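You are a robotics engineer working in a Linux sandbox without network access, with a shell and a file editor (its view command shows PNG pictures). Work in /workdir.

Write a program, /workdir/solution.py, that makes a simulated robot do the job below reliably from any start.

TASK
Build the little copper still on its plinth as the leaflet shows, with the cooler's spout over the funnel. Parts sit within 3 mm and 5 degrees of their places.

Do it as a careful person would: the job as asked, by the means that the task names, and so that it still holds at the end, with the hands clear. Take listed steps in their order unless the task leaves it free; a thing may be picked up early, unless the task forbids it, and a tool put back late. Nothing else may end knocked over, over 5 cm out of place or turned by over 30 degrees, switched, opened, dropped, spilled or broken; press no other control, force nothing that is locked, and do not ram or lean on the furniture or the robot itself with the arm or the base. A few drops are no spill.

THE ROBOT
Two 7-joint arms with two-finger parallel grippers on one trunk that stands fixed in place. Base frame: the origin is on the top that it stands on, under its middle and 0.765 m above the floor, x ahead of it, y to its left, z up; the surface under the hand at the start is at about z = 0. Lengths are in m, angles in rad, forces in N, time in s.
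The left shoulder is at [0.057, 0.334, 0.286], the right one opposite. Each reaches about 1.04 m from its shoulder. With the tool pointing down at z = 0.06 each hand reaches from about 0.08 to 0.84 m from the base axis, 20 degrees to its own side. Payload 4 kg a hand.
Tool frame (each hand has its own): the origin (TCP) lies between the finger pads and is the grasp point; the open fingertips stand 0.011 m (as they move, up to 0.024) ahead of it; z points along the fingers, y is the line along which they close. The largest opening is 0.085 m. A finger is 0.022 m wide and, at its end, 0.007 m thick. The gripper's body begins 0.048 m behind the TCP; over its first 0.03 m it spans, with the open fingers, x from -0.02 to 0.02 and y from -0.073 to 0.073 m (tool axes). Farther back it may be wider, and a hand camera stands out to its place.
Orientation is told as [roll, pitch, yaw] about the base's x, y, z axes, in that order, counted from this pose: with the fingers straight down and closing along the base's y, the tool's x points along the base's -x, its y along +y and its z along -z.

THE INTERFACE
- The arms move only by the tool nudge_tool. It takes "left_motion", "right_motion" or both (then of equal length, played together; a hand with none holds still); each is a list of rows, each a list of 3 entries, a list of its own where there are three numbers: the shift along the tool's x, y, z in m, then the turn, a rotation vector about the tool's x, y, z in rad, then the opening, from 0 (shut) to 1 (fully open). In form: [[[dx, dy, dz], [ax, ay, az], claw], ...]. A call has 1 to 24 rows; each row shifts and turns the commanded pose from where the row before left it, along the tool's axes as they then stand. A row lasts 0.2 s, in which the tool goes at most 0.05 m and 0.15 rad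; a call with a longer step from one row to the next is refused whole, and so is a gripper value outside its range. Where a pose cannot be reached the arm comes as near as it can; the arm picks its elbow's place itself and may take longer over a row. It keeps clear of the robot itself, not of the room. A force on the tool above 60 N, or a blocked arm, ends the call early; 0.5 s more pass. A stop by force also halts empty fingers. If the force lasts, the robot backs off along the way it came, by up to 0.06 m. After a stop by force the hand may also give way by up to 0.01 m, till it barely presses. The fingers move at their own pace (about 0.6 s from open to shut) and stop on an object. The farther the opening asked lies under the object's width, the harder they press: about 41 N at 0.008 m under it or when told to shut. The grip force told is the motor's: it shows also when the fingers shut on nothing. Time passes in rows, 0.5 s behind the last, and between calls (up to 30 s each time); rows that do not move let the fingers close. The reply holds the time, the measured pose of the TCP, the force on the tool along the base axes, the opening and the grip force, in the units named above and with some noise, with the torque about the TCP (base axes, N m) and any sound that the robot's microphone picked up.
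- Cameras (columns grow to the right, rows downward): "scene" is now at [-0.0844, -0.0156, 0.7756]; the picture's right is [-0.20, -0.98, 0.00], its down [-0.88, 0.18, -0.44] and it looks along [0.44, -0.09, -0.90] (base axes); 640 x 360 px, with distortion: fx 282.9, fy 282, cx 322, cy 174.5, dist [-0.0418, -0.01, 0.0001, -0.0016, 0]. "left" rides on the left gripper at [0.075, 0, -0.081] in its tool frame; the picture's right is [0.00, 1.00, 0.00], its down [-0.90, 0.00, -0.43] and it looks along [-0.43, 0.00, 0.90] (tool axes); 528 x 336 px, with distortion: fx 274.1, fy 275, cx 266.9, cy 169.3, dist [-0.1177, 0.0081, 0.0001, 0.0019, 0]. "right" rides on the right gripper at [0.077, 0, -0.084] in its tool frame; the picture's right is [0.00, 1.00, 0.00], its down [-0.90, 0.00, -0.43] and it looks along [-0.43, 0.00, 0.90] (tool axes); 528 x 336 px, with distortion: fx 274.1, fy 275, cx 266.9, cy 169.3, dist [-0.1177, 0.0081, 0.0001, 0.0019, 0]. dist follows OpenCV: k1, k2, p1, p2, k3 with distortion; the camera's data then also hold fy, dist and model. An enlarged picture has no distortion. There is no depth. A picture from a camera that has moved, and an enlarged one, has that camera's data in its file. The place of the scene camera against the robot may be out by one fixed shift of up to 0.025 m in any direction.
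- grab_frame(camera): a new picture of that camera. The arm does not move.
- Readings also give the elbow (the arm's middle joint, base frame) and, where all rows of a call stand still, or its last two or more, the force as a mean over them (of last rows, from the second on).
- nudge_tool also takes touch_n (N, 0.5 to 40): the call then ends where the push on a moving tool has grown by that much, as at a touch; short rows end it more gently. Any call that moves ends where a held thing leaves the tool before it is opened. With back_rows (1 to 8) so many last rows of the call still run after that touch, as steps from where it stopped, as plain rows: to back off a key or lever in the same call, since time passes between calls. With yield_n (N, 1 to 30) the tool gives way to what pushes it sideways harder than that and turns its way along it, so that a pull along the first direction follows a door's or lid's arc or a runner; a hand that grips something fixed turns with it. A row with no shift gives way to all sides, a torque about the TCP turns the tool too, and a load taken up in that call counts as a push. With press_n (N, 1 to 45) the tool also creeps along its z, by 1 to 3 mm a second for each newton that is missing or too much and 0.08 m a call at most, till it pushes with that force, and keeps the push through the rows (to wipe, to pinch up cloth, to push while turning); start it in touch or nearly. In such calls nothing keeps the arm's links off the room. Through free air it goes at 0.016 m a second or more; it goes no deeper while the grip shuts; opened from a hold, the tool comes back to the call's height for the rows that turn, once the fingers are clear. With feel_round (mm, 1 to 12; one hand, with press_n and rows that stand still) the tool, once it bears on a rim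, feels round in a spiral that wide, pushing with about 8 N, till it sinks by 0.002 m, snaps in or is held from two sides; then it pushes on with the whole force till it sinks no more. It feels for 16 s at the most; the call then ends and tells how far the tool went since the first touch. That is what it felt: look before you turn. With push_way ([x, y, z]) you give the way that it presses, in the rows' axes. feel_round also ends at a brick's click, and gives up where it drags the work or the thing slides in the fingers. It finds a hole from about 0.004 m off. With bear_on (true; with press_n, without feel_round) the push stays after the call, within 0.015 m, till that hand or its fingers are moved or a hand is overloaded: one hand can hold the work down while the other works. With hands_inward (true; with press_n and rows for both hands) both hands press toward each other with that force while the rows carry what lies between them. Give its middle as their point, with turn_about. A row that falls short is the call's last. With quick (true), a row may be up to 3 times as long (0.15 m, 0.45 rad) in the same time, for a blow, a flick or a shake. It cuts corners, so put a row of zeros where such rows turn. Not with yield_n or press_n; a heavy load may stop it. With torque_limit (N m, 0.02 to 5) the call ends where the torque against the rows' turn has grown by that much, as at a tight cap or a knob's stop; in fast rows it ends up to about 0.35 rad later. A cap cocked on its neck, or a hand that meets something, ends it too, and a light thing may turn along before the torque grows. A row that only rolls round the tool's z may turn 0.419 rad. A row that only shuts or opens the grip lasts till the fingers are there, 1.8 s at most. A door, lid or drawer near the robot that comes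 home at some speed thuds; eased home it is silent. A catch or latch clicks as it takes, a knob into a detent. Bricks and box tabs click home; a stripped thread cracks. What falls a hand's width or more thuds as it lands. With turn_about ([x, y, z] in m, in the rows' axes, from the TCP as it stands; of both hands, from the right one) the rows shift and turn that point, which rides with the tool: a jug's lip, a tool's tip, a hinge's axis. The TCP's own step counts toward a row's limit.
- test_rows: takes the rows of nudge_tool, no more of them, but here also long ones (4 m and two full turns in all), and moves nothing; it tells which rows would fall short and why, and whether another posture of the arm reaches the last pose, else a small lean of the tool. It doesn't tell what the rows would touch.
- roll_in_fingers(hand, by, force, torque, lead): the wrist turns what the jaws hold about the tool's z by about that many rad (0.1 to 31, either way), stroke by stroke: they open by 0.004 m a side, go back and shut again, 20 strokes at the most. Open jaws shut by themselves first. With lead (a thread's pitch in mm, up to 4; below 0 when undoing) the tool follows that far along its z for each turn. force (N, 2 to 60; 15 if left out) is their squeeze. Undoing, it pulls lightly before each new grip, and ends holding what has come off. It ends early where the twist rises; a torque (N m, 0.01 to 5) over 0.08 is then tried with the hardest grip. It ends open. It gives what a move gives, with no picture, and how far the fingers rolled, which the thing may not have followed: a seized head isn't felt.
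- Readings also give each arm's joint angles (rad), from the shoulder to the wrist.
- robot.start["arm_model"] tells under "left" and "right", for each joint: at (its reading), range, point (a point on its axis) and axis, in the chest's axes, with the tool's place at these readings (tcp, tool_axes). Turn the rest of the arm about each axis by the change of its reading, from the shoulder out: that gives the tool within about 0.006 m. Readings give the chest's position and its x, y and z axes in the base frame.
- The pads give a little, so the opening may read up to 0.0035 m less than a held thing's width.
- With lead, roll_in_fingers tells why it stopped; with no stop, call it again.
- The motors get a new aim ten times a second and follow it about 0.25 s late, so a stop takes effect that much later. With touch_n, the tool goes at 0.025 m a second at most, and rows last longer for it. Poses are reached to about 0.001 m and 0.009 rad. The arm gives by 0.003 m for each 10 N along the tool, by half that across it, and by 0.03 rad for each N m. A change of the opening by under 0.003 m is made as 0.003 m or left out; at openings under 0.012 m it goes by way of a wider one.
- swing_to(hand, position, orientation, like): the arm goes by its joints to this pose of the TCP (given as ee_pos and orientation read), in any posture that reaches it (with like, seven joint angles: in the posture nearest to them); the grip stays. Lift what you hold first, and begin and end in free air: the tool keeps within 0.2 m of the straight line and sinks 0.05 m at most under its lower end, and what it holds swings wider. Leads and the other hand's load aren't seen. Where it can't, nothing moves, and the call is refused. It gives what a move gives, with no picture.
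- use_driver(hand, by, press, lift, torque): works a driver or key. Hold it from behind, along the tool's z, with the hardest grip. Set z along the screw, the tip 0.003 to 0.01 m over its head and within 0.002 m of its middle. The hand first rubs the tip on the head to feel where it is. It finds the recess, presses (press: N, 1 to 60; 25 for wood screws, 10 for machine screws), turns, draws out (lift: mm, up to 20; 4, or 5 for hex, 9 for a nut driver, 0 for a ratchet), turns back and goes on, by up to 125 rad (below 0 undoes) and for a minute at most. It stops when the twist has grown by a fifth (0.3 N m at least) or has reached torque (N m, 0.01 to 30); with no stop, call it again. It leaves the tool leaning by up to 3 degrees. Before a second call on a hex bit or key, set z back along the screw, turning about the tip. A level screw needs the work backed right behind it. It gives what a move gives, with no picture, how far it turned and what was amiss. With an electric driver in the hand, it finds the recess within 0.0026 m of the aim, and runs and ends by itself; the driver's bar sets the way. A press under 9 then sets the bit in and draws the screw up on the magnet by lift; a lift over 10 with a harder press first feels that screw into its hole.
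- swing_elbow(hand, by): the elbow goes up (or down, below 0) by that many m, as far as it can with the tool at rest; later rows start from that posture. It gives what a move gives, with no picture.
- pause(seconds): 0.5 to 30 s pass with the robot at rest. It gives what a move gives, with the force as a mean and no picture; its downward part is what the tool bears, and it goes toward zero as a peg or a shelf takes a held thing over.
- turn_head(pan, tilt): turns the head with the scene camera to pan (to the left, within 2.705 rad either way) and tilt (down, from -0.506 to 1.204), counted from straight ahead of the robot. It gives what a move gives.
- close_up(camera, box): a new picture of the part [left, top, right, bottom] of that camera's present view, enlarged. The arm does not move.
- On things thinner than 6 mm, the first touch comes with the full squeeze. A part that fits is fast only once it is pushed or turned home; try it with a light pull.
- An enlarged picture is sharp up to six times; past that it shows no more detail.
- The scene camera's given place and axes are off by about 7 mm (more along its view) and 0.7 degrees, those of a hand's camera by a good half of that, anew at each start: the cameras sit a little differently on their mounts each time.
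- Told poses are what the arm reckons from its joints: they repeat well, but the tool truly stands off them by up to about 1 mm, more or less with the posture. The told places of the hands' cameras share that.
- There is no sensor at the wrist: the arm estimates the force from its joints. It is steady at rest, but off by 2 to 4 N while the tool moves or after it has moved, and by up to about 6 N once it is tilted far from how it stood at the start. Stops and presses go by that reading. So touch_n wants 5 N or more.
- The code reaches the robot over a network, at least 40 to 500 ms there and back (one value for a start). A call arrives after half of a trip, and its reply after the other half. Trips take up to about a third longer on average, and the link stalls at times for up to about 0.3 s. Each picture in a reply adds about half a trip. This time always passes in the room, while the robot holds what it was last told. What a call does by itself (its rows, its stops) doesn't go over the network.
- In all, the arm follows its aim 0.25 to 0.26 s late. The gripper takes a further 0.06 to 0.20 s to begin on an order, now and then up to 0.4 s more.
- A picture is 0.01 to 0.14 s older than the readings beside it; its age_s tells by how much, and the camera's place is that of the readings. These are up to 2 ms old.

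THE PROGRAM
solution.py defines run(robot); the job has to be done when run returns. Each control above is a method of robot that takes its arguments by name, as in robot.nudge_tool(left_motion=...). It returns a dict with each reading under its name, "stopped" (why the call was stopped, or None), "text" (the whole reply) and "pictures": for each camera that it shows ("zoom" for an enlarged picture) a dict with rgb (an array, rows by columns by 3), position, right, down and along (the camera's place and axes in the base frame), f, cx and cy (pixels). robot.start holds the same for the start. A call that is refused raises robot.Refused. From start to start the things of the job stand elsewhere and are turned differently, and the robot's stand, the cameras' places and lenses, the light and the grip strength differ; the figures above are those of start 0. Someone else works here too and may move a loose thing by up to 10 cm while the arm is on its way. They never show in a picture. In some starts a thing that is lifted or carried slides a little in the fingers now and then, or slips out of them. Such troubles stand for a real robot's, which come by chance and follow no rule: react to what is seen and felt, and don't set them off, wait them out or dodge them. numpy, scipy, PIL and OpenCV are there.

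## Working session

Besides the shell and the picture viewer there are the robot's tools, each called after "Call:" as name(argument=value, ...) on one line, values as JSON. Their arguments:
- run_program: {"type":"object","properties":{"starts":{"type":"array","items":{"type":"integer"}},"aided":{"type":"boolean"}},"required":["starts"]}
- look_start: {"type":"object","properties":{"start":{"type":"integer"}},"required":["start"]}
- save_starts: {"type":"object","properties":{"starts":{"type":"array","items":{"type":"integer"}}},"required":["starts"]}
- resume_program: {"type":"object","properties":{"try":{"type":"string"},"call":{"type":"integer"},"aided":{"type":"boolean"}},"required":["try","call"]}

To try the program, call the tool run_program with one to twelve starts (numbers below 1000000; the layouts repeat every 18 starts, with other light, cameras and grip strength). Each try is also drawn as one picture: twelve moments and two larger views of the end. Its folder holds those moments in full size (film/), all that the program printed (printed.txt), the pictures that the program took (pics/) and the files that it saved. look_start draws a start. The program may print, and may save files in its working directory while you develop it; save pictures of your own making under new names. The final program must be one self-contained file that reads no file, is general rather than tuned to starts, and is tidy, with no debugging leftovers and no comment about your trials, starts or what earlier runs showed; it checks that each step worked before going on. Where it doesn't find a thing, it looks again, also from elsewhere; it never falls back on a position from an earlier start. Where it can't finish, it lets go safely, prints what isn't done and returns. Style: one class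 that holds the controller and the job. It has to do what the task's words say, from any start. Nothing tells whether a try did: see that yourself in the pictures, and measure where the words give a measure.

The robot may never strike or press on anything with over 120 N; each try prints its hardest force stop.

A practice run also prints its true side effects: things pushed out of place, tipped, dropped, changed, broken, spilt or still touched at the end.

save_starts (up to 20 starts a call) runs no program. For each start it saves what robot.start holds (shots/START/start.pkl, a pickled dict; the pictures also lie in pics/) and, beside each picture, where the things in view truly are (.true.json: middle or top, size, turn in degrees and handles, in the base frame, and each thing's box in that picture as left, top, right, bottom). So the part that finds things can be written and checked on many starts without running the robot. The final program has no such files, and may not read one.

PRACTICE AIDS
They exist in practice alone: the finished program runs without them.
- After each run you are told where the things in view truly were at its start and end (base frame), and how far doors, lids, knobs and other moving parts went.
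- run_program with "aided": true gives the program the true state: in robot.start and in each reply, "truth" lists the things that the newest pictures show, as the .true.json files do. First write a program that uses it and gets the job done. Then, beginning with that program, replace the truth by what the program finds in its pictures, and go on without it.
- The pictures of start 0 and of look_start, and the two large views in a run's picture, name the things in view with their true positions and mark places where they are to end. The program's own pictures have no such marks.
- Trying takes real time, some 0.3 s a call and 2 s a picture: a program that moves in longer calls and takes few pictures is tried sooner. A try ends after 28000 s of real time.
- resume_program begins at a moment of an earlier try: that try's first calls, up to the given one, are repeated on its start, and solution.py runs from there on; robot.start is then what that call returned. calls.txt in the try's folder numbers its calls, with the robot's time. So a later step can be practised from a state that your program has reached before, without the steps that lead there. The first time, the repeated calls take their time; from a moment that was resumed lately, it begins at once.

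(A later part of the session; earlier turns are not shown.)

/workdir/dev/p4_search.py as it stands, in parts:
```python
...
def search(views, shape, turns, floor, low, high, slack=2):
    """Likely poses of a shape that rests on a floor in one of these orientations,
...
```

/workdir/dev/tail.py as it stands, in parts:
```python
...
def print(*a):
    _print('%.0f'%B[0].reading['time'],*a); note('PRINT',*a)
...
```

```bash
cd /workdir; cat > /tmp/seg.sh <<'E'
#!/bin/sh
# seg.sh run t0 t1 pattern
awk -v a=$2 -v b=$3 '$1>=a && $1<=b' /workdir/runs/$1/log.txt | grep -E "PLAN|PRINT|INJECT|IDENT|LOWER|SHORT|$4" | sed -E 's/stopped in row [0-9]+ \([a-z ]*\): the force on the tool changed by as much as ?w? ?/touch /; s/ real [0-9]+//; s/  +/ /g' | cut -c1-${5:-175}
E
chmod +x /tmp/seg.sh; echo S11; /tmp/seg.sh 021_start11 560 760 "(loose|held) stove"; /tmp/seg.sh 021_start11 1515 1900 "(loose|held) column"
```

```text
S11
 579.3 c289 IDENT 1 -> {'stove': ([0.229, 0.007, 0.05], 0.46)}
 579.3 c289 IDENT 1 -> {'seal': ([0.421, 0.436, 0.0], 0.72)}
 579.3 c289 PLAN stove right cost 1.6 w 58 open 74 lean 37>45 goal [263.22 -52.55 22.02]
 590.6 c293 loose stove sup 0.09 n 361 [0.41 2.96 0.23] [-1.18 0.07 6.3 ] tilt 79.8 truth d [ -16.4 -336.59 20.24] tilt 0 yaw -124.0
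 590.6 c294 IDENT 1 -> {'stove': ([0.175, -0.077, 0.029], 0.56)}
 590.6 c294 PLAN stove left cost 1.5 w 58 open 74 lean 20>45 goal [263.22 -52.55 22.02]
 608.4 c301 loose stove sup 0.07 n 435 [ 1.6 -2.12 -2.95] [-6.94 0.29 0.07] tilt 54.5 truth d [ -94.58 -440.52 4.01] tilt 0 yaw -124.0
 608.4 c302 IDENT 1 -> {'stove': ([0.064, -0.015, 0.017], 0.48)}
 608.4 c302 PLAN stove right cost 0.7 w 58 open 74 lean 34>15 goal [263.22 -52.55 22.02]
 626.9 c308 loose stove sup 0.08 n 373 [ 5.92 4.79 -0.04] [26.66 0.09 0.27] tilt 0.0 truth d [-200.72 -336.48 5.85] tilt 0 yaw -124.0
 626.9 c309 IDENT 1 -> {'stove': ([0.138, -0.059, 0.026], 0.46)}
 626.9 c309 PLAN stove left cost 0.7 w 58 open 74 lean 26>15 goal [263.22 -52.55 22.02]
 645.0 c315 loose stove sup 0.07 n 430 [-0.79 4.9 -0.05] [-0.84 -1.39 -1.15] tilt 38.8 truth d [-134.7 -408.84 11.84] tilt 0 yaw -124.0
 645.0 c316 IDENT 1 -> {'stove': ([0.206, 0.015, 0.019], 0.57)}
 645.0 c316 PRINT the stove is not seen the same way twice
 721.2 c351 loose stove sup 0.15 n 913 [ 3.94 -0.68 0.19] [-0.23 5.4 -2.2 ] tilt 22.7 truth d [ -61.19 -313.85 8.52] tilt 0 yaw -124.0
 739.2 c356 IDENT 1 -> {'stove': ([0.228, 0.004, 0.051], 0.37)}
 749.4 c359 loose stove sup 0.09 n 363 [ 0.32 0.7 -1.11] [0.6 3.48 2.18] tilt 83.6 truth d [ -17.49 -341.65 19.04] tilt 0 yaw -124.0
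 749.4 c359 IDENT 1 -> {'stove': ([0.271, 0.338, 0.008], 0.56)}
 749.4 c359 PLAN stove left cost 0.4 w 58 open 74 lean 15>15 goal [263.25 -52.58 21.98]
1518.0 c751 INJECT column z 76
1520.1 c751 PRINT the column slipped out of the fingers
1603.7 c789 IDENT 1 -> {'column': ([0.244, -0.037, 0.164], 0.45)}
1603.7 c789 IDENT 0 -> {}
1603.7 c789 PLAN column right cost 1.0 w 54 open 70 lean 36>30 goal [263.31 -52.55 134.82]
1618.7 c794 loose column sup 0.08 n 392 [ 0.2 -3.1 -0.17] [ 2.27 3.75 -2. ] tilt 70.6 truth d [ -47.74 -251.56 142.14] tilt 0 yaw -93.0
1618.7 c795 IDENT 1 -> {'column': ([0.259, -0.113, 0.034], 0.5)}
1618.7 c795 PLAN column left cost 1.7 w 54 open 70 lean 13>60 goal [263.31 -52.55 134.82]
1636.5 c801 loose column sup 0.07 n 369 [-1.11 -1.45 -1.7 ] [ 6.58 -1.45 2.5 ] tilt 79.9 truth d [ -61.19 -340.23 7.8 ] tilt 0 yaw -93.0
1636.5 c802 IDENT 1 -> {'column': ([0.165, -0.213, 0.03], 0.63)}
1636.5 c802 PLAN column right cost 1.6 w 54 open 70 lean 52>30 goal [263.31 -52.55 134.82]
1648.7 c804 PRINT the right hand finds no free way
1715.5 c837 loose column sup 0.53 n 914 [-0.21 -0.83 -3.55] [-0.07 3.08 -0.03] tilt 67.8 truth d [-168.6 -419.56 2.68] tilt 0 yaw -93.0
1715.5 c837 IDENT 0 -> {}
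1715.5 c837 PLAN column left cost 1.6 w 54 open 70 lean 26>45 goal [263.73 -52.23 134.88]
1738.3 c843 loose column sup 0.03 n 408 [-0.02 -1.2 0.34] [0.4 1.82 1.1 ] tilt 66.0 truth d [-168.62 -420.76 3.01] tilt 0 yaw -93.0
1738.3 c844 IDENT 1 -> {'column': ([0.143, -0.348, 0.035], 0.62)}
1738.3 c844 PLAN column right cost 1.6 w 54 open 70 lean 45>45 goal [263.73 -52.23 134.88]
1756.0 c850 loose column sup 0.07 n 408 [6.32 2.9 0.38] [ 0.29 -0.36 3.66] tilt 89.2 truth d [-146.62 -533.56 4.5 ] tilt 0 yaw -93.0
1756.0 c851 IDENT 1 -> {'column': ([0.25, -0.35, 0.02], 0.55)}
1756.0 c851 PLAN column right cost 0.4 w 54 open 70 lean 18>15 goal [263.73 -52.23 134.88]
1765.5 c855 loose column sup 0.13 n 397 [-3. -1.47 -0.08] [-0.48 0.37 0.06] tilt 27.0 truth d [ -64.61 -567.41 9.72] tilt 0 yaw -93.0
1765.5 c856 IDENT 1 -> {'column': ([0.166, -0.288, 0.025], 0.69)}
1765.5 c856 PLAN column right cost 2.9 w 54 open 70 lean 43>75 goal [263.73 -52.23 134.88]
1780.4 c860 loose column sup 0.52 n 222 [-1.32 -0.87 -0.75] [ 0.05 -3.33 -0.09] tilt 72.8 truth d [-168.75 -494.05 1.59] tilt 0 yaw -93.0
1783.3 c863 loose column sup 0.53 n 220 [-0.22 -5.09 -0.01] [-0.01 -0.03 -0.03] tilt 72.9 truth d [-168.97 -499.14 1.58] tilt 0 yaw -93.0
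1784.7 c865 loose column sup 0.55 n 220 [ 0.26 -2.47 0.07] [0.01 0.29 0.04] tilt 72.6 truth d [-168.72 -501.61 1.65] tilt 0 yaw -93.0
1784.7 c865 PRINT the column is not seen the same way twice
1860.3 c901 loose column sup 0.23 n 809 [ 1.98 -2.18 1.02] [-0.15 5.02 -0.12] tilt 67.6 truth d [-166.74 -503.78 2.66] tilt 0 yaw -93.0
1877.1 c906 IDENT 1 -> {'column': ([0.236, -0.053, 0.169], 0.35)}
1888.2 c909 loose column sup 0.28 n 365 [1.26 3.52 2.12] [-3.9 -5.68 4.75] tilt 59.5 truth d [ -54.98 -261.39 149.89] tilt 0 yaw -93.0
1888.2 c909 IDENT 1 -> {'column': ([0.312, 0.205, 0.008], 0.67)}
1888.2 c909 PLAN column left cost 0.2 w 54 open 70 lean 0>0 goal [263.46 -52.23 134.95]
```

```bash
cd /workdir; echo S1; /tmp/seg.sh 021_start1 1330 1780 "(loose|held) therm"; echo S0;  /tmp/seg.sh 021_start0 1836 2345 "(loose|held) pipe"
```

```text
S1
1330.6 c729 held thermometer sup 0.77 n 78 [-0.79 -0.53 -0.47] [-0.03 -0.27 0.01] truth d [-0.22 -1.25 0.49] tilt 1 yaw -15.0
1330.6 c730 INJECT thermometer z 187
1334.2 c730 PRINT the thermometer slipped out of the fingers
1417.0 c769 IDENT 1 -> {}
1417.0 c769 IDENT 1 -> {'thermometer': ([0.198, 0.282, 0.008], 0.43)}
1431.8 c772 loose thermometer sup 0.37 n 90 [ 2.64 -1.42 -0.14] [ -2.79 -12.91 0.3 ] tilt 0.0 truth d [-108.57 68.96 2.5 ] tilt 52 yaw 0.0
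1431.8 c772 PLAN thermometer right cost 1.7 w 26 open 42 lean 0>0 goal [303.54 54.22 239.16]
1438.3 c776 loose thermometer sup 0.24 n 91 [-1.4 1.3 0. ] [ 0. -0. -0.] tilt 0.0 truth d [-109.96 70.26 2.5 ] tilt 52 yaw 0.0
1438.3 c777 IDENT 1 -> {'thermometer': ([0.317, 0.208, 0.009], 0.62)}
1438.3 c777 PLAN thermometer right cost 1.8 w 26 open 42 lean 12>30 goal [303.54 54.22 239.16]
1443.0 c780 loose thermometer sup 0.78 n 76 [ 0.36 -1.67 0.14] [0.99 0.77 0.03] tilt 41.0 truth d [0.63 1.24 0.99] tilt 52 yaw 0.0
1446.6 c783 loose thermometer sup 0.81 n 55 [-0.29 0.97 -0.01] [-0.15 0. -0.15] tilt 41.1 truth d [0.35 2.21 0.98] tilt 52 yaw 0.0
1453.7 c790 held thermometer sup 0.70 n 48 [-3.17 0.63 8.24] [0.34 3.19 0.78] truth d [ 4.9 -1.04 -6.39] tilt 52 yaw 0.0
1460.5 c795 held thermometer sup 0.72 n 76 [ 0.19 -1.03 0.1 ] [-0.13 -0.48 -0.07] truth d [ 2.59 1.53 -7.18] tilt 18 yaw -17.0
1466.9 c800 move r 1 touch SHORT touch z 289.6 err [-0.42 0.89 10.96] [6.65 0.65 2.42] F [0.9 2.1 0.2] w 26.8/35 q [0.3, 0.3, -0.4, 1.7, -0.4, 1.1, 1.5]
1468.4 c801 LOWER thermometer above 36.7 lateral [0.08 0.09] F [1.1 0.6 0.4] truth d [ 0.42 1.87 -7.65] tilt 18 yaw -17.0
1470.9 c805 held thermometer sup 0.81 n 72 [-1.27 0.19 -1.15] [-0.1 -2.28 -0.23] truth d [ 2.99 0.2 -6.85] tilt 17 yaw -17.0
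1477.5 c810 move r 1 touch SHORT touch z 289.0 err [ 0.34 0.31 11.1 ] [6.97 0.27 1.29] F [0.3 1.5 1.5] w 26.8/35 q [0.3, 0.3, -0.5, 1.7, -0.4, 1.1, 1.6]
1478.9 c811 LOWER thermometer above 36.4 lateral [-0.76 -0.59] F [ 0.3 1.8 -1.7] truth d [ 1.46 0.96 -6.87] tilt 16 yaw -17.0
1481.6 c815 held thermometer sup 0.82 n 72 [ 0.01 -0.02 -0. ] [-0.02 -0.01 -0.01] truth d [ 2.74 0.54 -6.51] tilt 16 yaw -17.0
1488.0 c820 move r 1 touch SHORT touch z 288.7 err [ 0.22 -0.01 10.73] [ 9.58 -0.56 -0.33] F [-0.2 2.3 1.5] w 26.8/35 q [0.3, 0.3, -0.5, 1.7, -0.4, 1.1, 1.6]
1489.4 c821 LOWER thermometer above 36.5 lateral [ 0.22 -0.31] F [ 0.5 1.6 -0.5] truth d [ 1.67 1.27 -6.62] tilt 16 yaw -17.0
1491.9 c825 held thermometer sup 0.83 n 71 [ 0.02 0. -0. ] [-0.02 -0.01 -0.01] truth d [ 3.13 0.07 -6.44] tilt 16 yaw -17.0
1498.5 c830 move r 1 touch SHORT touch z 288.7 err [ 0.17 0.66 10.69] [ 6.96 -0.53 0.38] F [1. 1.5 1.1] w 26.8/35 q [0.3, 0.3, -0.5, 1.7, -0.4, 1.1, 1.6]
1499.9 c831 LOWER thermometer above 36.8 lateral [-0.13 -0.14] F [-0.5 0.8 -0.9] truth d [ 1.47 1.23 -7.35] tilt 16 yaw -17.0
1502.6 c835 held thermometer sup 0.82 n 70 [ 0.03 -0. -0. ] [-0.02 -0.04 -0.01] truth d [ 3.04 0.48 -6.7 ] tilt 16 yaw -17.0
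1507.9 c839 move r 1 touch SHORT touch z 289.2 err [0.5 0.69 3.26] [-5.25 0.65 0.55] F [0.8 1.5 0.8] w 26.8/34 q [0.3, 0.3, -0.5, 1.7, -0.4, 1.1, 1.6]
1509.3 c840 LOWER thermometer above 35.1 lateral [ 0.1 -0.11] F [ 0.8 1.5 -1.4] truth d [ 1.5 1.31 -7.14] tilt 16 yaw -17.0
1509.3 c840 PRINT the thermometer does not go in
1509.3 c841 held thermometer sup 0.82 n 70 [ 0.01 -0.02 -0.01] [-0.01 -0.01 -0.01] truth d [ 3.06 0.08 -6.98] tilt 16 yaw -17.0
1513.9 c843 held thermometer sup 0.84 n 70 [0.05 0.01 0.02] [-0.01 -0.02 -0. ] truth d [ 4.95 -1.96 -5.73] tilt 54 yaw 2.0
1520.3 c848 LOWER thermometer above -6.4 lateral [-0.28 0.24] F [ 0.3 0.6 -1.2] truth d [ 4. -2.59 -5.41] tilt 54 yaw 2.0
1599.3 c887 loose thermometer sup 0.33 n 623 [ 0.4 2.8 -1.24] [3.68 2.12 0.81] tilt 36.9 truth d [ 1.4 0.21 -6.65] tilt 52 yaw 5.0
1599.3 c887 IDENT 0 -> {}
1599.3 c887 PLAN thermometer right cost 3.6 w 26 open 42 lean 7>30 goal [303.84 54.9 239.39]
1617.8 c892 loose thermometer sup 0.58 n 78 [ 2.12 -2.37 0.13] [0.81 0.65 0.08] tilt 35.9 truth d [ 3.52 -2.16 -6.52] tilt 52 yaw 5.0
1617.8 c893 IDENT 1 -> {'thermometer': ([0.314, 0.217, 0.009], 0.69)}
1617.8 c893 PLAN thermometer left cost 1.6 w 26 open 42 lean 17>30 goal [303.84 54.9 239.39]
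1634.8 c899 loose thermometer sup 0.24 n 92 [2.79 4.01 0.33] [15.9 21.38 0.56] tilt 0.0 truth d [1.65 8.49 2.5 ] tilt 52 yaw 5.0
1634.8 c900 IDENT 1 -> {'thermometer': ([0.233, 0.2, 0.014], 0.51)}
1634.8 c900 PLAN thermometer right cost 2.4 w 26 open 42 lean 7>60 goal [303.84 54.9 239.39]
1651.6 c905 loose thermometer sup 0.40 n 139 [0.12 0.47 0.58] [ 5. -0.6 -1.59] tilt 71.3 truth d [-77.64 -25.84 2.48] tilt 52 yaw 5.0
1654.9 c908 loose thermometer sup 0.40 n 138 [ 0.05 -3.24 0.11] [ 0.54 -0.08 -0.23] tilt 71.8 truth d [-77.6 -29.08 2.58] tilt 52 yaw 5.0
1656.6 c910 loose thermometer sup 0.27 n 110 [0.74 0.88 0.06] [ 0.89 -0.06 -0.15] tilt 72.7 truth d [-76.86 -28.2 2.64] tilt 52 yaw 5.0
1656.6 c910 PLAN thermometer right cost 2.6 w 26 open 42 lean 13>60 goal [303.84 54.9 239.39]
1659.7 c913 loose thermometer sup 0.40 n 139 [-0.19 0.51 0.48] [4.78 0.03 0.45] tilt 77.5 truth d [-77.05 -27.69 3.12] tilt 52 yaw 5.0
1663.2 c916 loose thermometer sup 0.29 n 110 [-0.27 -1.43 0.06] [ 0.48 -0.07 -0.32] tilt 78.0 truth d [-77.32 -29.12 3.18] tilt 52 yaw 5.0
1671.2 c922 PRINT the fingers did not close on the thermometer as they should
1745.5 c957 loose thermometer sup 0.18 n 650 [ 0.26 0.84 -0.41] [-4.37 0.01 -0.5 ] tilt 73.6 truth d [-77.06 -28.28 2.77] tilt 52 yaw 5.0
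1759.8 c962 IDENT 1 -> {}
1759.8 c962 IDENT 1 -> {'thermometer': ([0.202, 0.282, 0.032], 0.41)}
1775.7 c965 loose thermometer sup 0.38 n 177 [ 1.64 -0.34 -0.04] [-0.12 -0.6 0.05] tilt 175.1 truth d [-108.4 64.57 3.57] tilt 52 yaw 5.0
1778.9 c967 loose thermometer sup 0.36 n 177 [0.06 0.12 0.12] [-0.44 0.33 -0.02] tilt 174.5 truth d [-108.34 64.7 3.68] tilt 52 yaw 5.0
1778.9 c967 PRINT no grip can take the thermometer
S0
1838.2 c825 PRINT the pipe slipped out of the fingers
1938.0 c865 IDENT 1 -> {}
1938.0 c865 IDENT 1 -> {'pipe': ([0.398, -0.177, 0.018], 0.37)}
1978.0 c868 loose pipe sup 0.41 n 447 [ 1.8 -0.33 0.33] [-1.76 -1.85 -0.27] tilt 91.7 truth d [ 1.73 -0.78 3.18] tilt 92 yaw -71.0
1978.0 c868 PLAN pipe left cost 3.8 w 11 open 27 lean 62>43 goal [303.94 11.61 169.14]
1996.6 c874 loose pipe sup 0.50 n 201 [-3.23 -0.05 -0.19] [3.19 0.52 0.65] tilt 92.2 truth d [-1.5 -0.83 2.99] tilt 92 yaw -71.0
2000.4 c877 loose pipe sup 0.53 n 187 [ 0.3 0.02 -0.1 ] [ 0.36 -0.44 0.17] tilt 92.8 truth d [-1.2 -0.8 2.89] tilt 92 yaw -71.0
2011.3 c884 held pipe sup 0.68 n 110 [1.19 0.45 2.47] [-0.76 0.91 1.21] truth d [-0.3 -1.16 1.45] tilt 94 yaw -73.0
2021.5 c889 held pipe sup 0.63 n 113 [0.04 0.04 0.05] [-0.04 -0.04 0.01] truth d [ 1.46 -0.74 -0.16] tilt 1 yaw -87.0
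2030.5 c894 move l 1 touch SHORT touch z 217.8 err [ 0.65 -0.96 6.02] [13.8 0.87 -0.7 ] F [ 2.5 -1.6 5.4] w 12.7/41 q [0.0, 0.7, -0.8, 1.6, -0.2, 1.1, -0.5]
2030.5 c894 LOWER pipe above 0.0 lateral [ 0.65 -0.96] F [ 2.5 -1.6 5.4] truth d [ 3.41 -0.48 -6.05] tilt 4 yaw -87.0
2035.1 c898 PLAN thermometer left cost 0.9 w 26 open 42 lean 0>0 goal [304.88 81.27 239.14]
2068.9 c919 move l 1 touch SHORT touch z 300.5 err [ 1.03 -0.3 6.82] [-1.17 -7.74 2.37] F [ 1.3 -0.8 -1.4] w 26.0/41 q [0.4, 0.1, -0.4, 1.8, 0.1, 1.3, -1.9]
2070.2 c920 LOWER thermometer above 36.1 lateral [ 0.23 -0.6 ] F [ 1. -1.1 -2.6] truth d [ 0.27 -0.1 -0.29] tilt 1 yaw -33.0
2073.7 c924 PRINT the pipe is not where it was
2087.6 c932 move l 1 touch SHORT touch z 38.0 err [ 0.33 -0.3 5.45] [-1.99 -0.74 0.89] F [ 1.9 -1.7 1.2] w 26.0/41 q [0.0, 0.6, -0.2, 2.0, 0.2, 0.5, -1.4]
2087.6 c932 LOWER thermometer above -0.5 lateral [ 0.33 -0.3 ] F [ 1.9 -1.7 1.2] truth d [ 0.96 -0.19 -1.05] tilt 0 yaw -33.0
2176.9 c970 loose pipe sup 0.20 n 548 [-4.78 -0.73 -1.22] [0.04 0.18 1.27] tilt 0.0 truth d [-100.37 7.52 200.92] tilt 95 yaw -71.0
2193.7 c975 IDENT 1 -> {}
2193.7 c975 IDENT 1 -> {}
2289.3 c996 move l 21 SHORT None z 323.6 err [ 96. -22.3 -36.4] [ -21.52 14.18 -513.03] F [ 2.7 -2.5 -0.9] w 85.3/0 q [-3.1, -0.6, -1.5, 1.6, -0.6, 1.6, 2.6]
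2290.8 c997 move l 1 SHORT None z 371.2 err [ 1.5 -1.1 -8.8] [ 8.06 0.11 -1.99] F [ 1.9 -3.5 -1.1] w 85.3/0 q [-3.1, -0.5, -1.6, 1.4, -0.5, 1.7, 2.4]
2301.3 c1000 IDENT 1 -> {'pipe': ([0.358, -0.011, 0.008], 0.4)}
2336.5 c1002 loose pipe sup 0.50 n 466 [-0.44 -0.32 -0.13] [-0.01 3.03 0.02] tilt 92.3 truth d [-1.15 -0.59 -0.28] tilt 95 yaw -71.0
2343.1 c1004 loose pipe sup 0.53 n 438 [-0.15 -0.42 0.52] [ 0.33 0.68 -0.08] tilt 92.9 truth d [-1.3 -1.01 0.25] tilt 95 yaw -71.0
2343.1 c1004 PRINT no grip can take the pipe
```

```bash
cd /workdir; echo S8; /tmp/seg.sh 021_start8 1126 1640 "(loose|held|standing) (coil|head|pipe)" 150; echo S0; awk '$1>2020 && $1<2036' runs/021_start0/log.txt | cut -c1-170;  awk '$1>2255 && $1<2292' runs/021_start0/log.txt | grep move | sed -E 's/err.*q/q/'
```

```text
S8
1203.1 c598 standing coil sup 0.39 n 854 [-1.26 1.22 -0. ] [ 0.14 0.03 -0. ] truth d [-1.97 -1.02 0.16] tilt 0 yaw -97.0
1203.1 c598 loose pipe sup 0.53 n 2005 [-0.13 -0.05 -0.01] [-0. -0. 0.03] tilt 0.0 truth d [-1.39 -0.1 -0.99] tilt 0 yaw -91.0
1219.2 c603 standing head sup 0.16 n 526 [0.21 0.37 0. ] [-0.17 0.01 -0. ] truth d [-149.31 212.14 180.13] tilt 120 yaw 47.0
1219.2 c603 IDENT 1 -> {}
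1219.2 c603 IDENT 1 -> {'head': ([0.448, -0.064, 0.038], 0.57)}
1219.2 c603 PLAN head right cost 7.4 w 58 open 74 lean 23>52 goal [ 535.97 -275.61 37.04]
1251.5 c608 loose head sup 0.74 n 494 [-0.16 -0.13 0.12] [ 0.27 -0.04 0.08] tilt 119.9 truth d [-2.07 0.04 0.09] tilt 120 yaw 47.0
1255.4 c611 loose head sup 0.74 n 529 [-0.38 0.06 -0.04] [-0.16 -0.03 -0.04] tilt 119.7 truth d [-2.45 0.1 0.04] tilt 120 yaw 47.0
1264.5 c618 held head sup 0.74 n 603 [ 0.41 -0.63 0.21] [-0.02 0.33 -0.03] truth d [-2.36 -0.35 -0.45] tilt 120 yaw 50.0
1268.8 c620 held head sup 0.73 n 603 [-0.04 -0.07 -0.19] [ 0.06 -0.34 0.11] truth d [-1.98 -0.29 0.02] tilt 119 yaw 91.0
1276.8 c625 move r 1 touch SHORT touch z 43.9 err [ 0.2 -0.39 6.59] [ 1.09 3.26 -1. ] F [ 0.1 -0.5 1.8] w 58.0/40 q [-0.2, 0.8, -0.4, 1.7, 0.4, 0.7, 1
1276.8 c625 LOWER head above 0.6 lateral [ 0.2 -0.39] F [ 0.1 -0.5 1.8] truth d [-0.92 1.22 0.32] tilt 120 yaw 92.0
1281.2 c629 loose head sup 0.68 n 499 [ 1.82 -0.56 -0.15] [ 0.89 1.35 -2.43] tilt 119.9 truth d [-2.1 0.66 0.18] tilt 120 yaw 101.0
1281.2 c629 PLAN head right cost 3.9 w 58 open 74 lean 45>75 goal [302.48 121.77 173.63]
1292.4 c634 loose head sup 0.75 n 275 [ 1.15 -1.8 -0.06] [ 0.06 -0.01 -0.05] tilt 120.0 truth d [-0.95 -1.14 0.11] tilt 120 yaw 101.0
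1296.0 c637 loose head sup 0.80 n 242 [ 0.06 0.46 -0.16] [-0.26 0.02 -0.02] tilt 119.7 truth d [-0.89 -0.68 -0.05] tilt 120 yaw 101.0
1305.4 c644 held head sup 0.78 n 225 [ 0.54 -0.58 0.39] [-0.04 0.15 -0.13] truth d [-0.87 -0.96 -0.39] tilt 120 yaw 102.0
1319.8 c650 held head sup 0.74 n 222 [ 0.99 -0.04 0.93] [ 0.02 -1.8 0.08] truth d [-0.15 -1.82 0.4 ] tilt 3 yaw 119.0
1327.4 c655 move r 1 touch SHORT touch z 198.7 err [-0.03 0.27 7.02] [6.36 5.31 0.87] F [-0.6 1.2 1.5] w 57.2/40 q [-0.2, 1.3, -1.1, 1.7, -0.4, 0.8, 2
1327.4 c655 LOWER head above 1.0 lateral [-0.03 0.27] F [-0.6 1.2 1.5] truth d [-0.21 -0.81 1.21] tilt 1 yaw 119.0
1331.8 c659 standing head sup 0.72 n 256 [ 0.37 -0.7 -0.01] [ 0.17 -0.07 -0.01] truth d [ 0.15 -1.51 0.12] tilt 0 yaw 119.0
1331.8 c659 PLAN pipe right cost 0.2 w 11 open 27 lean 6>6 goal [293.76 51.89 169.21]
1358.9 c663 loose pipe sup 0.61 n 292 [-0.23 -0.38 0. ] [-0. 0. -0.09] tilt 0.0 truth d [-1.62 -0.48 -0.98] tilt 0 yaw -91.0
1363.0 c666 loose pipe sup 0.62 n 264 [-0.22 0.01 0. ] [ 0. -0. -0.06] tilt 0.0 truth d [-1.84 -0.47 -0.98] tilt 0 yaw -91.0
1369.1 c671 INJECT pipe z 108
1373.9 c673 held pipe sup 0.50 n 208 [0.8 0.23 0.39] [ 0.07 -1.51 0.25] truth d [-2.03 -0.06 9.65] tilt 2 yaw -92.0
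1381.4 c678 standing head sup 0.66 n 269 [-1.47 1.18 -0. ] [-0.15 -0.13 0. ] truth d [-1.44 -0.05 0.13] tilt 0 yaw 119.0
1381.4 c678 standing coil sup 0.30 n 109 [-1.07 0.82 -0. ] [0.01 0.02 0. ] truth d [-1.78 -1.42 0.16] tilt 0 yaw -97.0
1381.4 c678 PRINT the coil is not where it was
1381.4 c679 held pipe sup 0.67 n 209 [1.03 0.17 9.06] [-0.76 0.74 0.46] truth d [-1.56 0.29 1.01] tilt 3 yaw -98.0
1386.4 c681 held pipe sup 0.64 n 210 [ 0.07 -0.35 -0.04] [-0.25 0.16 0.33] truth d [-2.16 0.31 1.01] tilt 2 yaw -91.0
1393.8 c686 move r 1 touch SHORT touch z 108.3 err [0.47 0.37 8.23] [-3.67 0.95 -3.54] F [-1. 0.5 0.9] w 11.6/40 q [0.0, 0.5, -0.4, 2.0, 0.4, 0.8, 0.8
1393.8 c686 LOWER pipe above 2.2 lateral [0.47 0.37] F [-1. 0.5 0.9] truth d [-1.43 0.69 1.25] tilt 1 yaw -92.0
1478.0 c724 standing head sup 0.42 n 612 [-0.98 0.97 -0. ] [-0.01 -0.1 0. ] truth d [-2. 0.67 0.13] tilt 0 yaw 119.0
1478.0 c724 standing coil sup 0.41 n 1018 [-1.02 1.31 0. ] [ 0.29 -0.2 -0. ] truth d [-1.58 -1.14 0.16] tilt 0 yaw -97.0
1478.0 c724 loose pipe sup 0.53 n 1860 [ 0.26 -0.71 -2.24] [ 0.21 -0.05 0.37] tilt 0.0 truth d [-1.17 -0.01 -0.99] tilt 0 yaw -91.0
1478.0 c724 IDENT 0 -> {}
1478.0 c724 PLAN pipe left cost 0.6 w 11 open 27 lean 6>6 goal [293.28 52.29 169.21]
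1498.8 c730 loose pipe sup 0.47 n 359 [-0.61 0.5 0. ] [-0.01 0. -0.09] tilt 0.0 truth d [-1.78 0.49 -0.98] tilt 0 yaw -91.0
1503.0 c733 loose pipe sup 0.49 n 355 [ 0.14 -0.35 0. ] [ 0. -0. -0.16] tilt 0.0 truth d [-1.64 0.14 -0.98] tilt 0 yaw -91.0
1512.2 c740 held pipe sup 0.51 n 241 [0.78 0.49 0.3 ] [0.03 0.39 0.41] truth d [-1.73 0.77 -0.83] tilt 1 yaw -91.0
1519.5 c745 standing head sup 0.24 n 91 [-0.22 0.09 0. ] [ 0. 0.01 -0. ] truth d [-1.24 -0.21 0.13] tilt 0 yaw 119.0
1519.5 c745 PRINT the head is not where it was
1519.5 c746 held pipe sup 0.50 n 243 [ 0.13 0.09 -0.04] [-0.01 -0.06 -0.02] truth d [-1.36 0.97 -0.57] tilt 1 yaw -97.0
1524.6 c748 held pipe sup 0.53 n 242 [ 0.19 -0.02 0.01] [ 0.09 -0.13 0.16] truth d [-1.15 0.62 -0.91] tilt 1 yaw -91.0
1532.4 c753 move l 1 touch SHORT touch z 102.5 err [-0.01 -0.53 5.9 ] [-3.57 -0.8 0.37] F [ 0.6 -0.7 -0.2] w 12.0/40 q [0.8, 1.0, -0.4, 1.1, 0.3, 1.1,
1532.4 c753 LOWER pipe above -0.1 lateral [-0.01 -0.53] F [ 0.6 -0.7 -0.2] truth d [-1.59 -0.57 -1.02] tilt 0 yaw -91.0
1617.9 c790 standing head sup 0.43 n 526 [-0.86 0.59 -0. ] [ 0.07 -0.34 0.01] truth d [-2.02 0.42 0.15] tilt 0 yaw 119.0
1617.9 c790 standing coil sup 0.39 n 889 [-1.16 0.89 0. ] [-0.12 -0.11 -0. ] truth d [-1.95 -1.41 0.13] tilt 0 yaw -97.0
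1617.9 c790 loose pipe sup 0.50 n 2110 [0.8 1.14 0.04] [0.21 0.05 0.44] tilt 0.0 truth d [-0.79 0.56 -0.99] tilt 0 yaw -91.0
1617.9 c790 IDENT 0 -> {}
1617.9 c790 PLAN pipe right cost 0.9 w 11 open 27 lean 28>28 goal [293.1 52.41 169.2 ]
1632.5 c795 loose pipe sup 0.68 n 344 [-0.52 -0.22 0.01] [-0.01 -0.01 -0.21] tilt 0.0 truth d [-1.31 0.34 -0.98] tilt 0 yaw -91.0
1636.9 c798 loose pipe sup 0.63 n 317 [-0.18 -0.19 -0. ] [-0. 0. 0.01] tilt 0.0 truth d [-1.49 0.15 -0.98] tilt 0 yaw -91.0
S0
2021.5 c888   move l 1  ok z 251.2 err [-0.06  0.62  0.43] [-0.91  1.51  1.48] F [-0.1 -1.1 -0.9] w 12.0/41 q [0.0, 0.7, -0.8, 1.6, -0.3, 1.2, -0.5]
2021.5 c889   look l #270 f 311
2021.5 c889  standing head sup 0.57 n 146 [ 0.65 -0.38 -0.  ] [0.08 0.3  0.  ] truth d [ 0.41 -0.78 -0.12] tilt 0 yaw -95.0
2021.5 c889  standing coil sup 0.51 n 829 [-1.    0.04  0.  ] [ 0.12 -0.37 -0.01] truth d [-0.07 -0.59  0.26] tilt 0 yaw -90.0
2021.5 c889  held pipe sup 0.63 n 113 [0.04 0.04 0.05] [-0.04 -0.04  0.01] truth d [ 1.46 -0.74 -0.16] tilt 1 yaw -87.0
2023.9 c890   move l 1  ok z 239.7 err [ 0.15  0.14 -1.08] [-4.48 -1.11  2.79] F [ 3.1 -0.6  1.8] w 12.0/41 q [0.0, 0.7, -0.8, 1.6, -0.3, 1.1, -0.5]
2025.2 c891   move l 1 touch ok z 231.5 err [-0.55  0.04 -0.28] [-2.19  0.31  1.9 ] F [ 3.  -1.1  2.5] w 12.0/41 q [0.0, 0.7, -0.8, 1.6, -0.3, 1.1, -0.5]
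2027.0 c892   move l 1 touch ok z 225.4 err [-0.05  0.24  1.62] [ 9.52  2.07 -6.46] F [ 1.7 -0.4  5.7] w 12.5/40 q [0.0, 0.7, -0.8, 1.6, -0.2, 1.1, -0.5]
2028.3 c893   move l 1 touch ok z 220.9 err [ 0.15 -0.16  1.12] [12.95  1.08 -6.25] F [ 1.5 -0.9  6.6] w 12.5/41 q [0.0, 0.7, -0.8, 1.6, -0.2, 1.1, -0.5]
2030.5 c894   move l 1 touch SHORT stopped in row 6 (left hand): the force on the tool changed by as much as w z 217.8 err [ 0.65 -0.96  6.02] [13.8   0.87 -0.7 ] F [ 2.5
2030.5 c894  LOWER pipe above 0.0 lateral [ 0.65 -0.96] F [ 2.5 -1.6  5.4] truth d [ 3.41 -0.48 -6.05] tilt 4 yaw -87.0
2032.0 c895   move l 2  ok z 216.7 err [-0.61 -0.39 -1.19] [-7.78 -3.25  2.1 ] F [ 2.2 -2.   2.8] w 19.2/0 q [0.0, 0.7, -0.8, 1.6, -0.3, 1.1, -0.4]
2033.5 c896   move l 1  ok z 232.1 err [ 0.03 -0.22  0.2 ] [-5.73 -3.23  1.47] F [ 0.3 -2.   0.5] w 19.2/0 q [0.0, 0.7, -0.8, 1.6, -0.3, 1.1, -0.4]
2035.1 c897   move l 1  ok z 269.1 err [-0.13  1.01  0.38] [-5.73 -3.23  1.47] F [ 2.1 -2.4 -0.3] w 19.2/0 q [-0.0, 0.7, -0.8, 1.5, -0.3, 1.3, -0.4]
2035.1 c898   look l #271 f 350
2035.1 c898  standing pipe sup 0.40 n 171 [-1.17  0.24  0.  ] [-0.07  0.06 -1.48] truth d [ 2.24 -0.24 -6.85] tilt 5 yaw -88.0
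2035.1 c898 PLAN thermometer left cost 0.9 w 26 open 42 lean 0>0 goal [304.88  81.27 239.14] real 2220
2259.1 c986   move l 22  ok z 218.5 q [-1.4, -0.5, -2.0, 1.8, -0.5, 1.2, 2.0]
2265.4 c988   move l 22  ok z 214.9 q [-1.6, -0.9, -1.7, 1.5, -0.9, 1.8, 0.3]
2271.9 c990   move l 23  ok z 218.6 q [-2.0, -0.6, -2.1, 1.6, -0.5, 1.2, 2.5]
2278.4 c992   move l 22  ok z 218.8 q [-1.8, -0.8, -1.6, 1.7, -0.8, 1.5, 0.6]
2284.6 c994   move l 22  ok z 217.8 q [-2.8, -0.7, -2.2, 1.4, -0.6, 1.3, 3.0]
2289.3 c996   move l 21  SHORT None z 323.6 q [-3.1, -0.6, -1.5, 1.6, -0.6, 1.6, 2.6]
2290.8 c997   move l 1  SHORT None z 371.2 q [-3.1, -0.5, -1.6, 1.4, -0.5, 1.7, 2.4]
```

```bash
cd /workdir; cat runs/01[3-9]*/log.txt runs/02*/log.txt | grep LOWER | awk '{n=$4; a=$6; if(a<15){c[n]++; s[n]+=a; if(!(n in lo)||a<lo[n])lo[n]=a; if(!(n in hi)||a>hi[n])hi[n]=a} else j[n]++} END{for(n in c) printf "%s n=%d mean %.1f lo %.1f hi %.1f jams %d\n",n,c[n],s[n]/c[n],lo[n],hi[n],j[n]}'; cat > /tmp/near.py <<'E'
import re,glob,numpy as np,collections
D=collections.defaultdict(list)
for f in glob.glob('/workdir/runs/021*/log.txt'):
    prev=None
    for l in open(f):
        if 'PLAN' in l: seq=[]; name=l.split()[3]
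        m=re.search(r' loose (\w+) sup ([\d.]+) n (\d+) \[(.*?)\] \[(.*?)\] tilt ([\d.]+) truth d \[(.*?)\] tilt (\d+)',l)
        if m and 'seq' in globals() and seq is not None and m[1]==name:
            seq.append((float(m[2]),np.array(m[4].split(),float),np.array(m[7].split(),float),float(m[6])-float(m[8])))
        if ' held ' in l and seq and len(seq)==2: D[name].append(seq); seq=None
for n,v in D.items():
    print(n,len(v),'sup far %.2f near %.2f min %.2f'%(np.mean([s[0][0] for s in v]),np.mean([s[1][0] for s in v]),min(s[1][0] for s in v)),'shift max %.1f'%max(np.linalg.norm(s[1][1]) for s in v),'xy err far %.2f near %.2f'%tuple(np.mean([np.linalg.norm(s[k][2][:2]) for s in v]) for k in (0,1)),'tilt err max',[round(max(abs(s[k][3]) for s in v),1) for k in (0,1)])
E
python /tmp/near.py
```

```text
column n=22 mean -0.6 lo -1.5 hi 0.2 jams 0
wick n=100 mean 0.2 lo -1.0 hi 1.3 jams 0
funnel n=25 mean 0.1 lo -0.7 hi 0.7 jams 0
pipe n=29 mean 0.6 lo -3.9 hi 9.6 jams 1
basket n=22 mean 0.0 lo -0.7 hi 0.7 jams 0
tub n=24 mean 0.2 lo -0.6 hi 1.2 jams 0
stove n=28 mean -0.1 lo -1.3 hi 1.8 jams 0
flask n=37 mean 0.1 lo -0.8 hi 1.8 jams 0
thermometer n=22 mean -0.7 lo -6.4 hi 1.0 jams 6
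pedestal n=23 mean 0.4 lo -0.8 hi 1.8 jams 0
seal n=22 mean -0.5 lo -1.1 hi 0.4 jams 0
lamp n=32 mean 0.1 lo -0.8 hi 1.1 jams 0
head n=23 mean -0.2 lo -1.3 hi 1.0 jams 0
coil n=24 mean -0.5 lo -2.0 hi 0.7 jams 0
boiler n=23 mean 0.5 lo -0.4 hi 1.3 jams 0
lamp 7 sup far 0.78 near 0.79 min 0.69 shift max 0.5 xy err far 1.31 near 1.35 tilt err max [0.0, 0.0]
flask 8 sup far 0.73 near 0.75 min 0.68 shift max 0.4 xy err far 0.96 near 0.83 tilt err max [0.3, 0.6]
wick 5 sup far 0.78 near 0.80 min 0.77 shift max 0.4 xy err far 1.11 near 1.23 tilt err max [0.0, 0.0]
funnel 5 sup far 0.83 near 0.81 min 0.79 shift max 0.3 xy err far 1.03 near 1.05 tilt err max [0.0, 0.0]
stove 8 sup far 0.82 near 0.81 min 0.72 shift max 0.8 xy err far 0.86 near 0.83 tilt err max [0.4, 0.5]
pedestal 7 sup far 0.72 near 0.76 min 0.68 shift max 0.7 xy err far 1.34 near 1.41 tilt err max [0.1, 0.7]
boiler 5 sup far 0.76 near 0.74 min 0.73 shift max 0.4 xy err far 0.70 near 0.67 tilt err max [0.4, 0.4]
tub 5 sup far 0.74 near 0.79 min 0.76 shift max 0.5 xy err far 1.09 near 0.88 tilt err max [0.0, 0.0]
seal 6 sup far 0.75 near 0.80 min 0.73 shift max 0.4 xy err far 0.70 near 0.56 tilt err max [0.0, 0.2]
coil 6 sup far 0.56 near 0.57 min 0.54 shift max 1.6 xy err far 1.81 near 1.48 tilt err max [0.9, 1.5]
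column 5 sup far 0.72 near 0.78 min 0.75 shift max 0.5 xy err far 0.82 near 0.77 tilt err max [0.0, 0.0]
basket 5 sup far 0.78 near 0.77 min 0.72 shift max 0.6 xy err far 0.85 near 0.67 tilt err max [0.0, 0.0]
head 8 sup far 0.68 near 0.73 min 0.68 shift max 0.5 xy err far 1.28 near 1.26 tilt err max [0.1, 0.3]
pipe 10 sup far 0.57 near 0.58 min 0.49 shift max 0.5 xy err far 1.50 near 1.41 tilt err max [0.8, 0.8]
thermometer 7 sup far 0.74 near 0.77 min 0.60 shift max 1.0 xy err far 0.93 near 1.03 tilt err max [11.0, 10.9]
```

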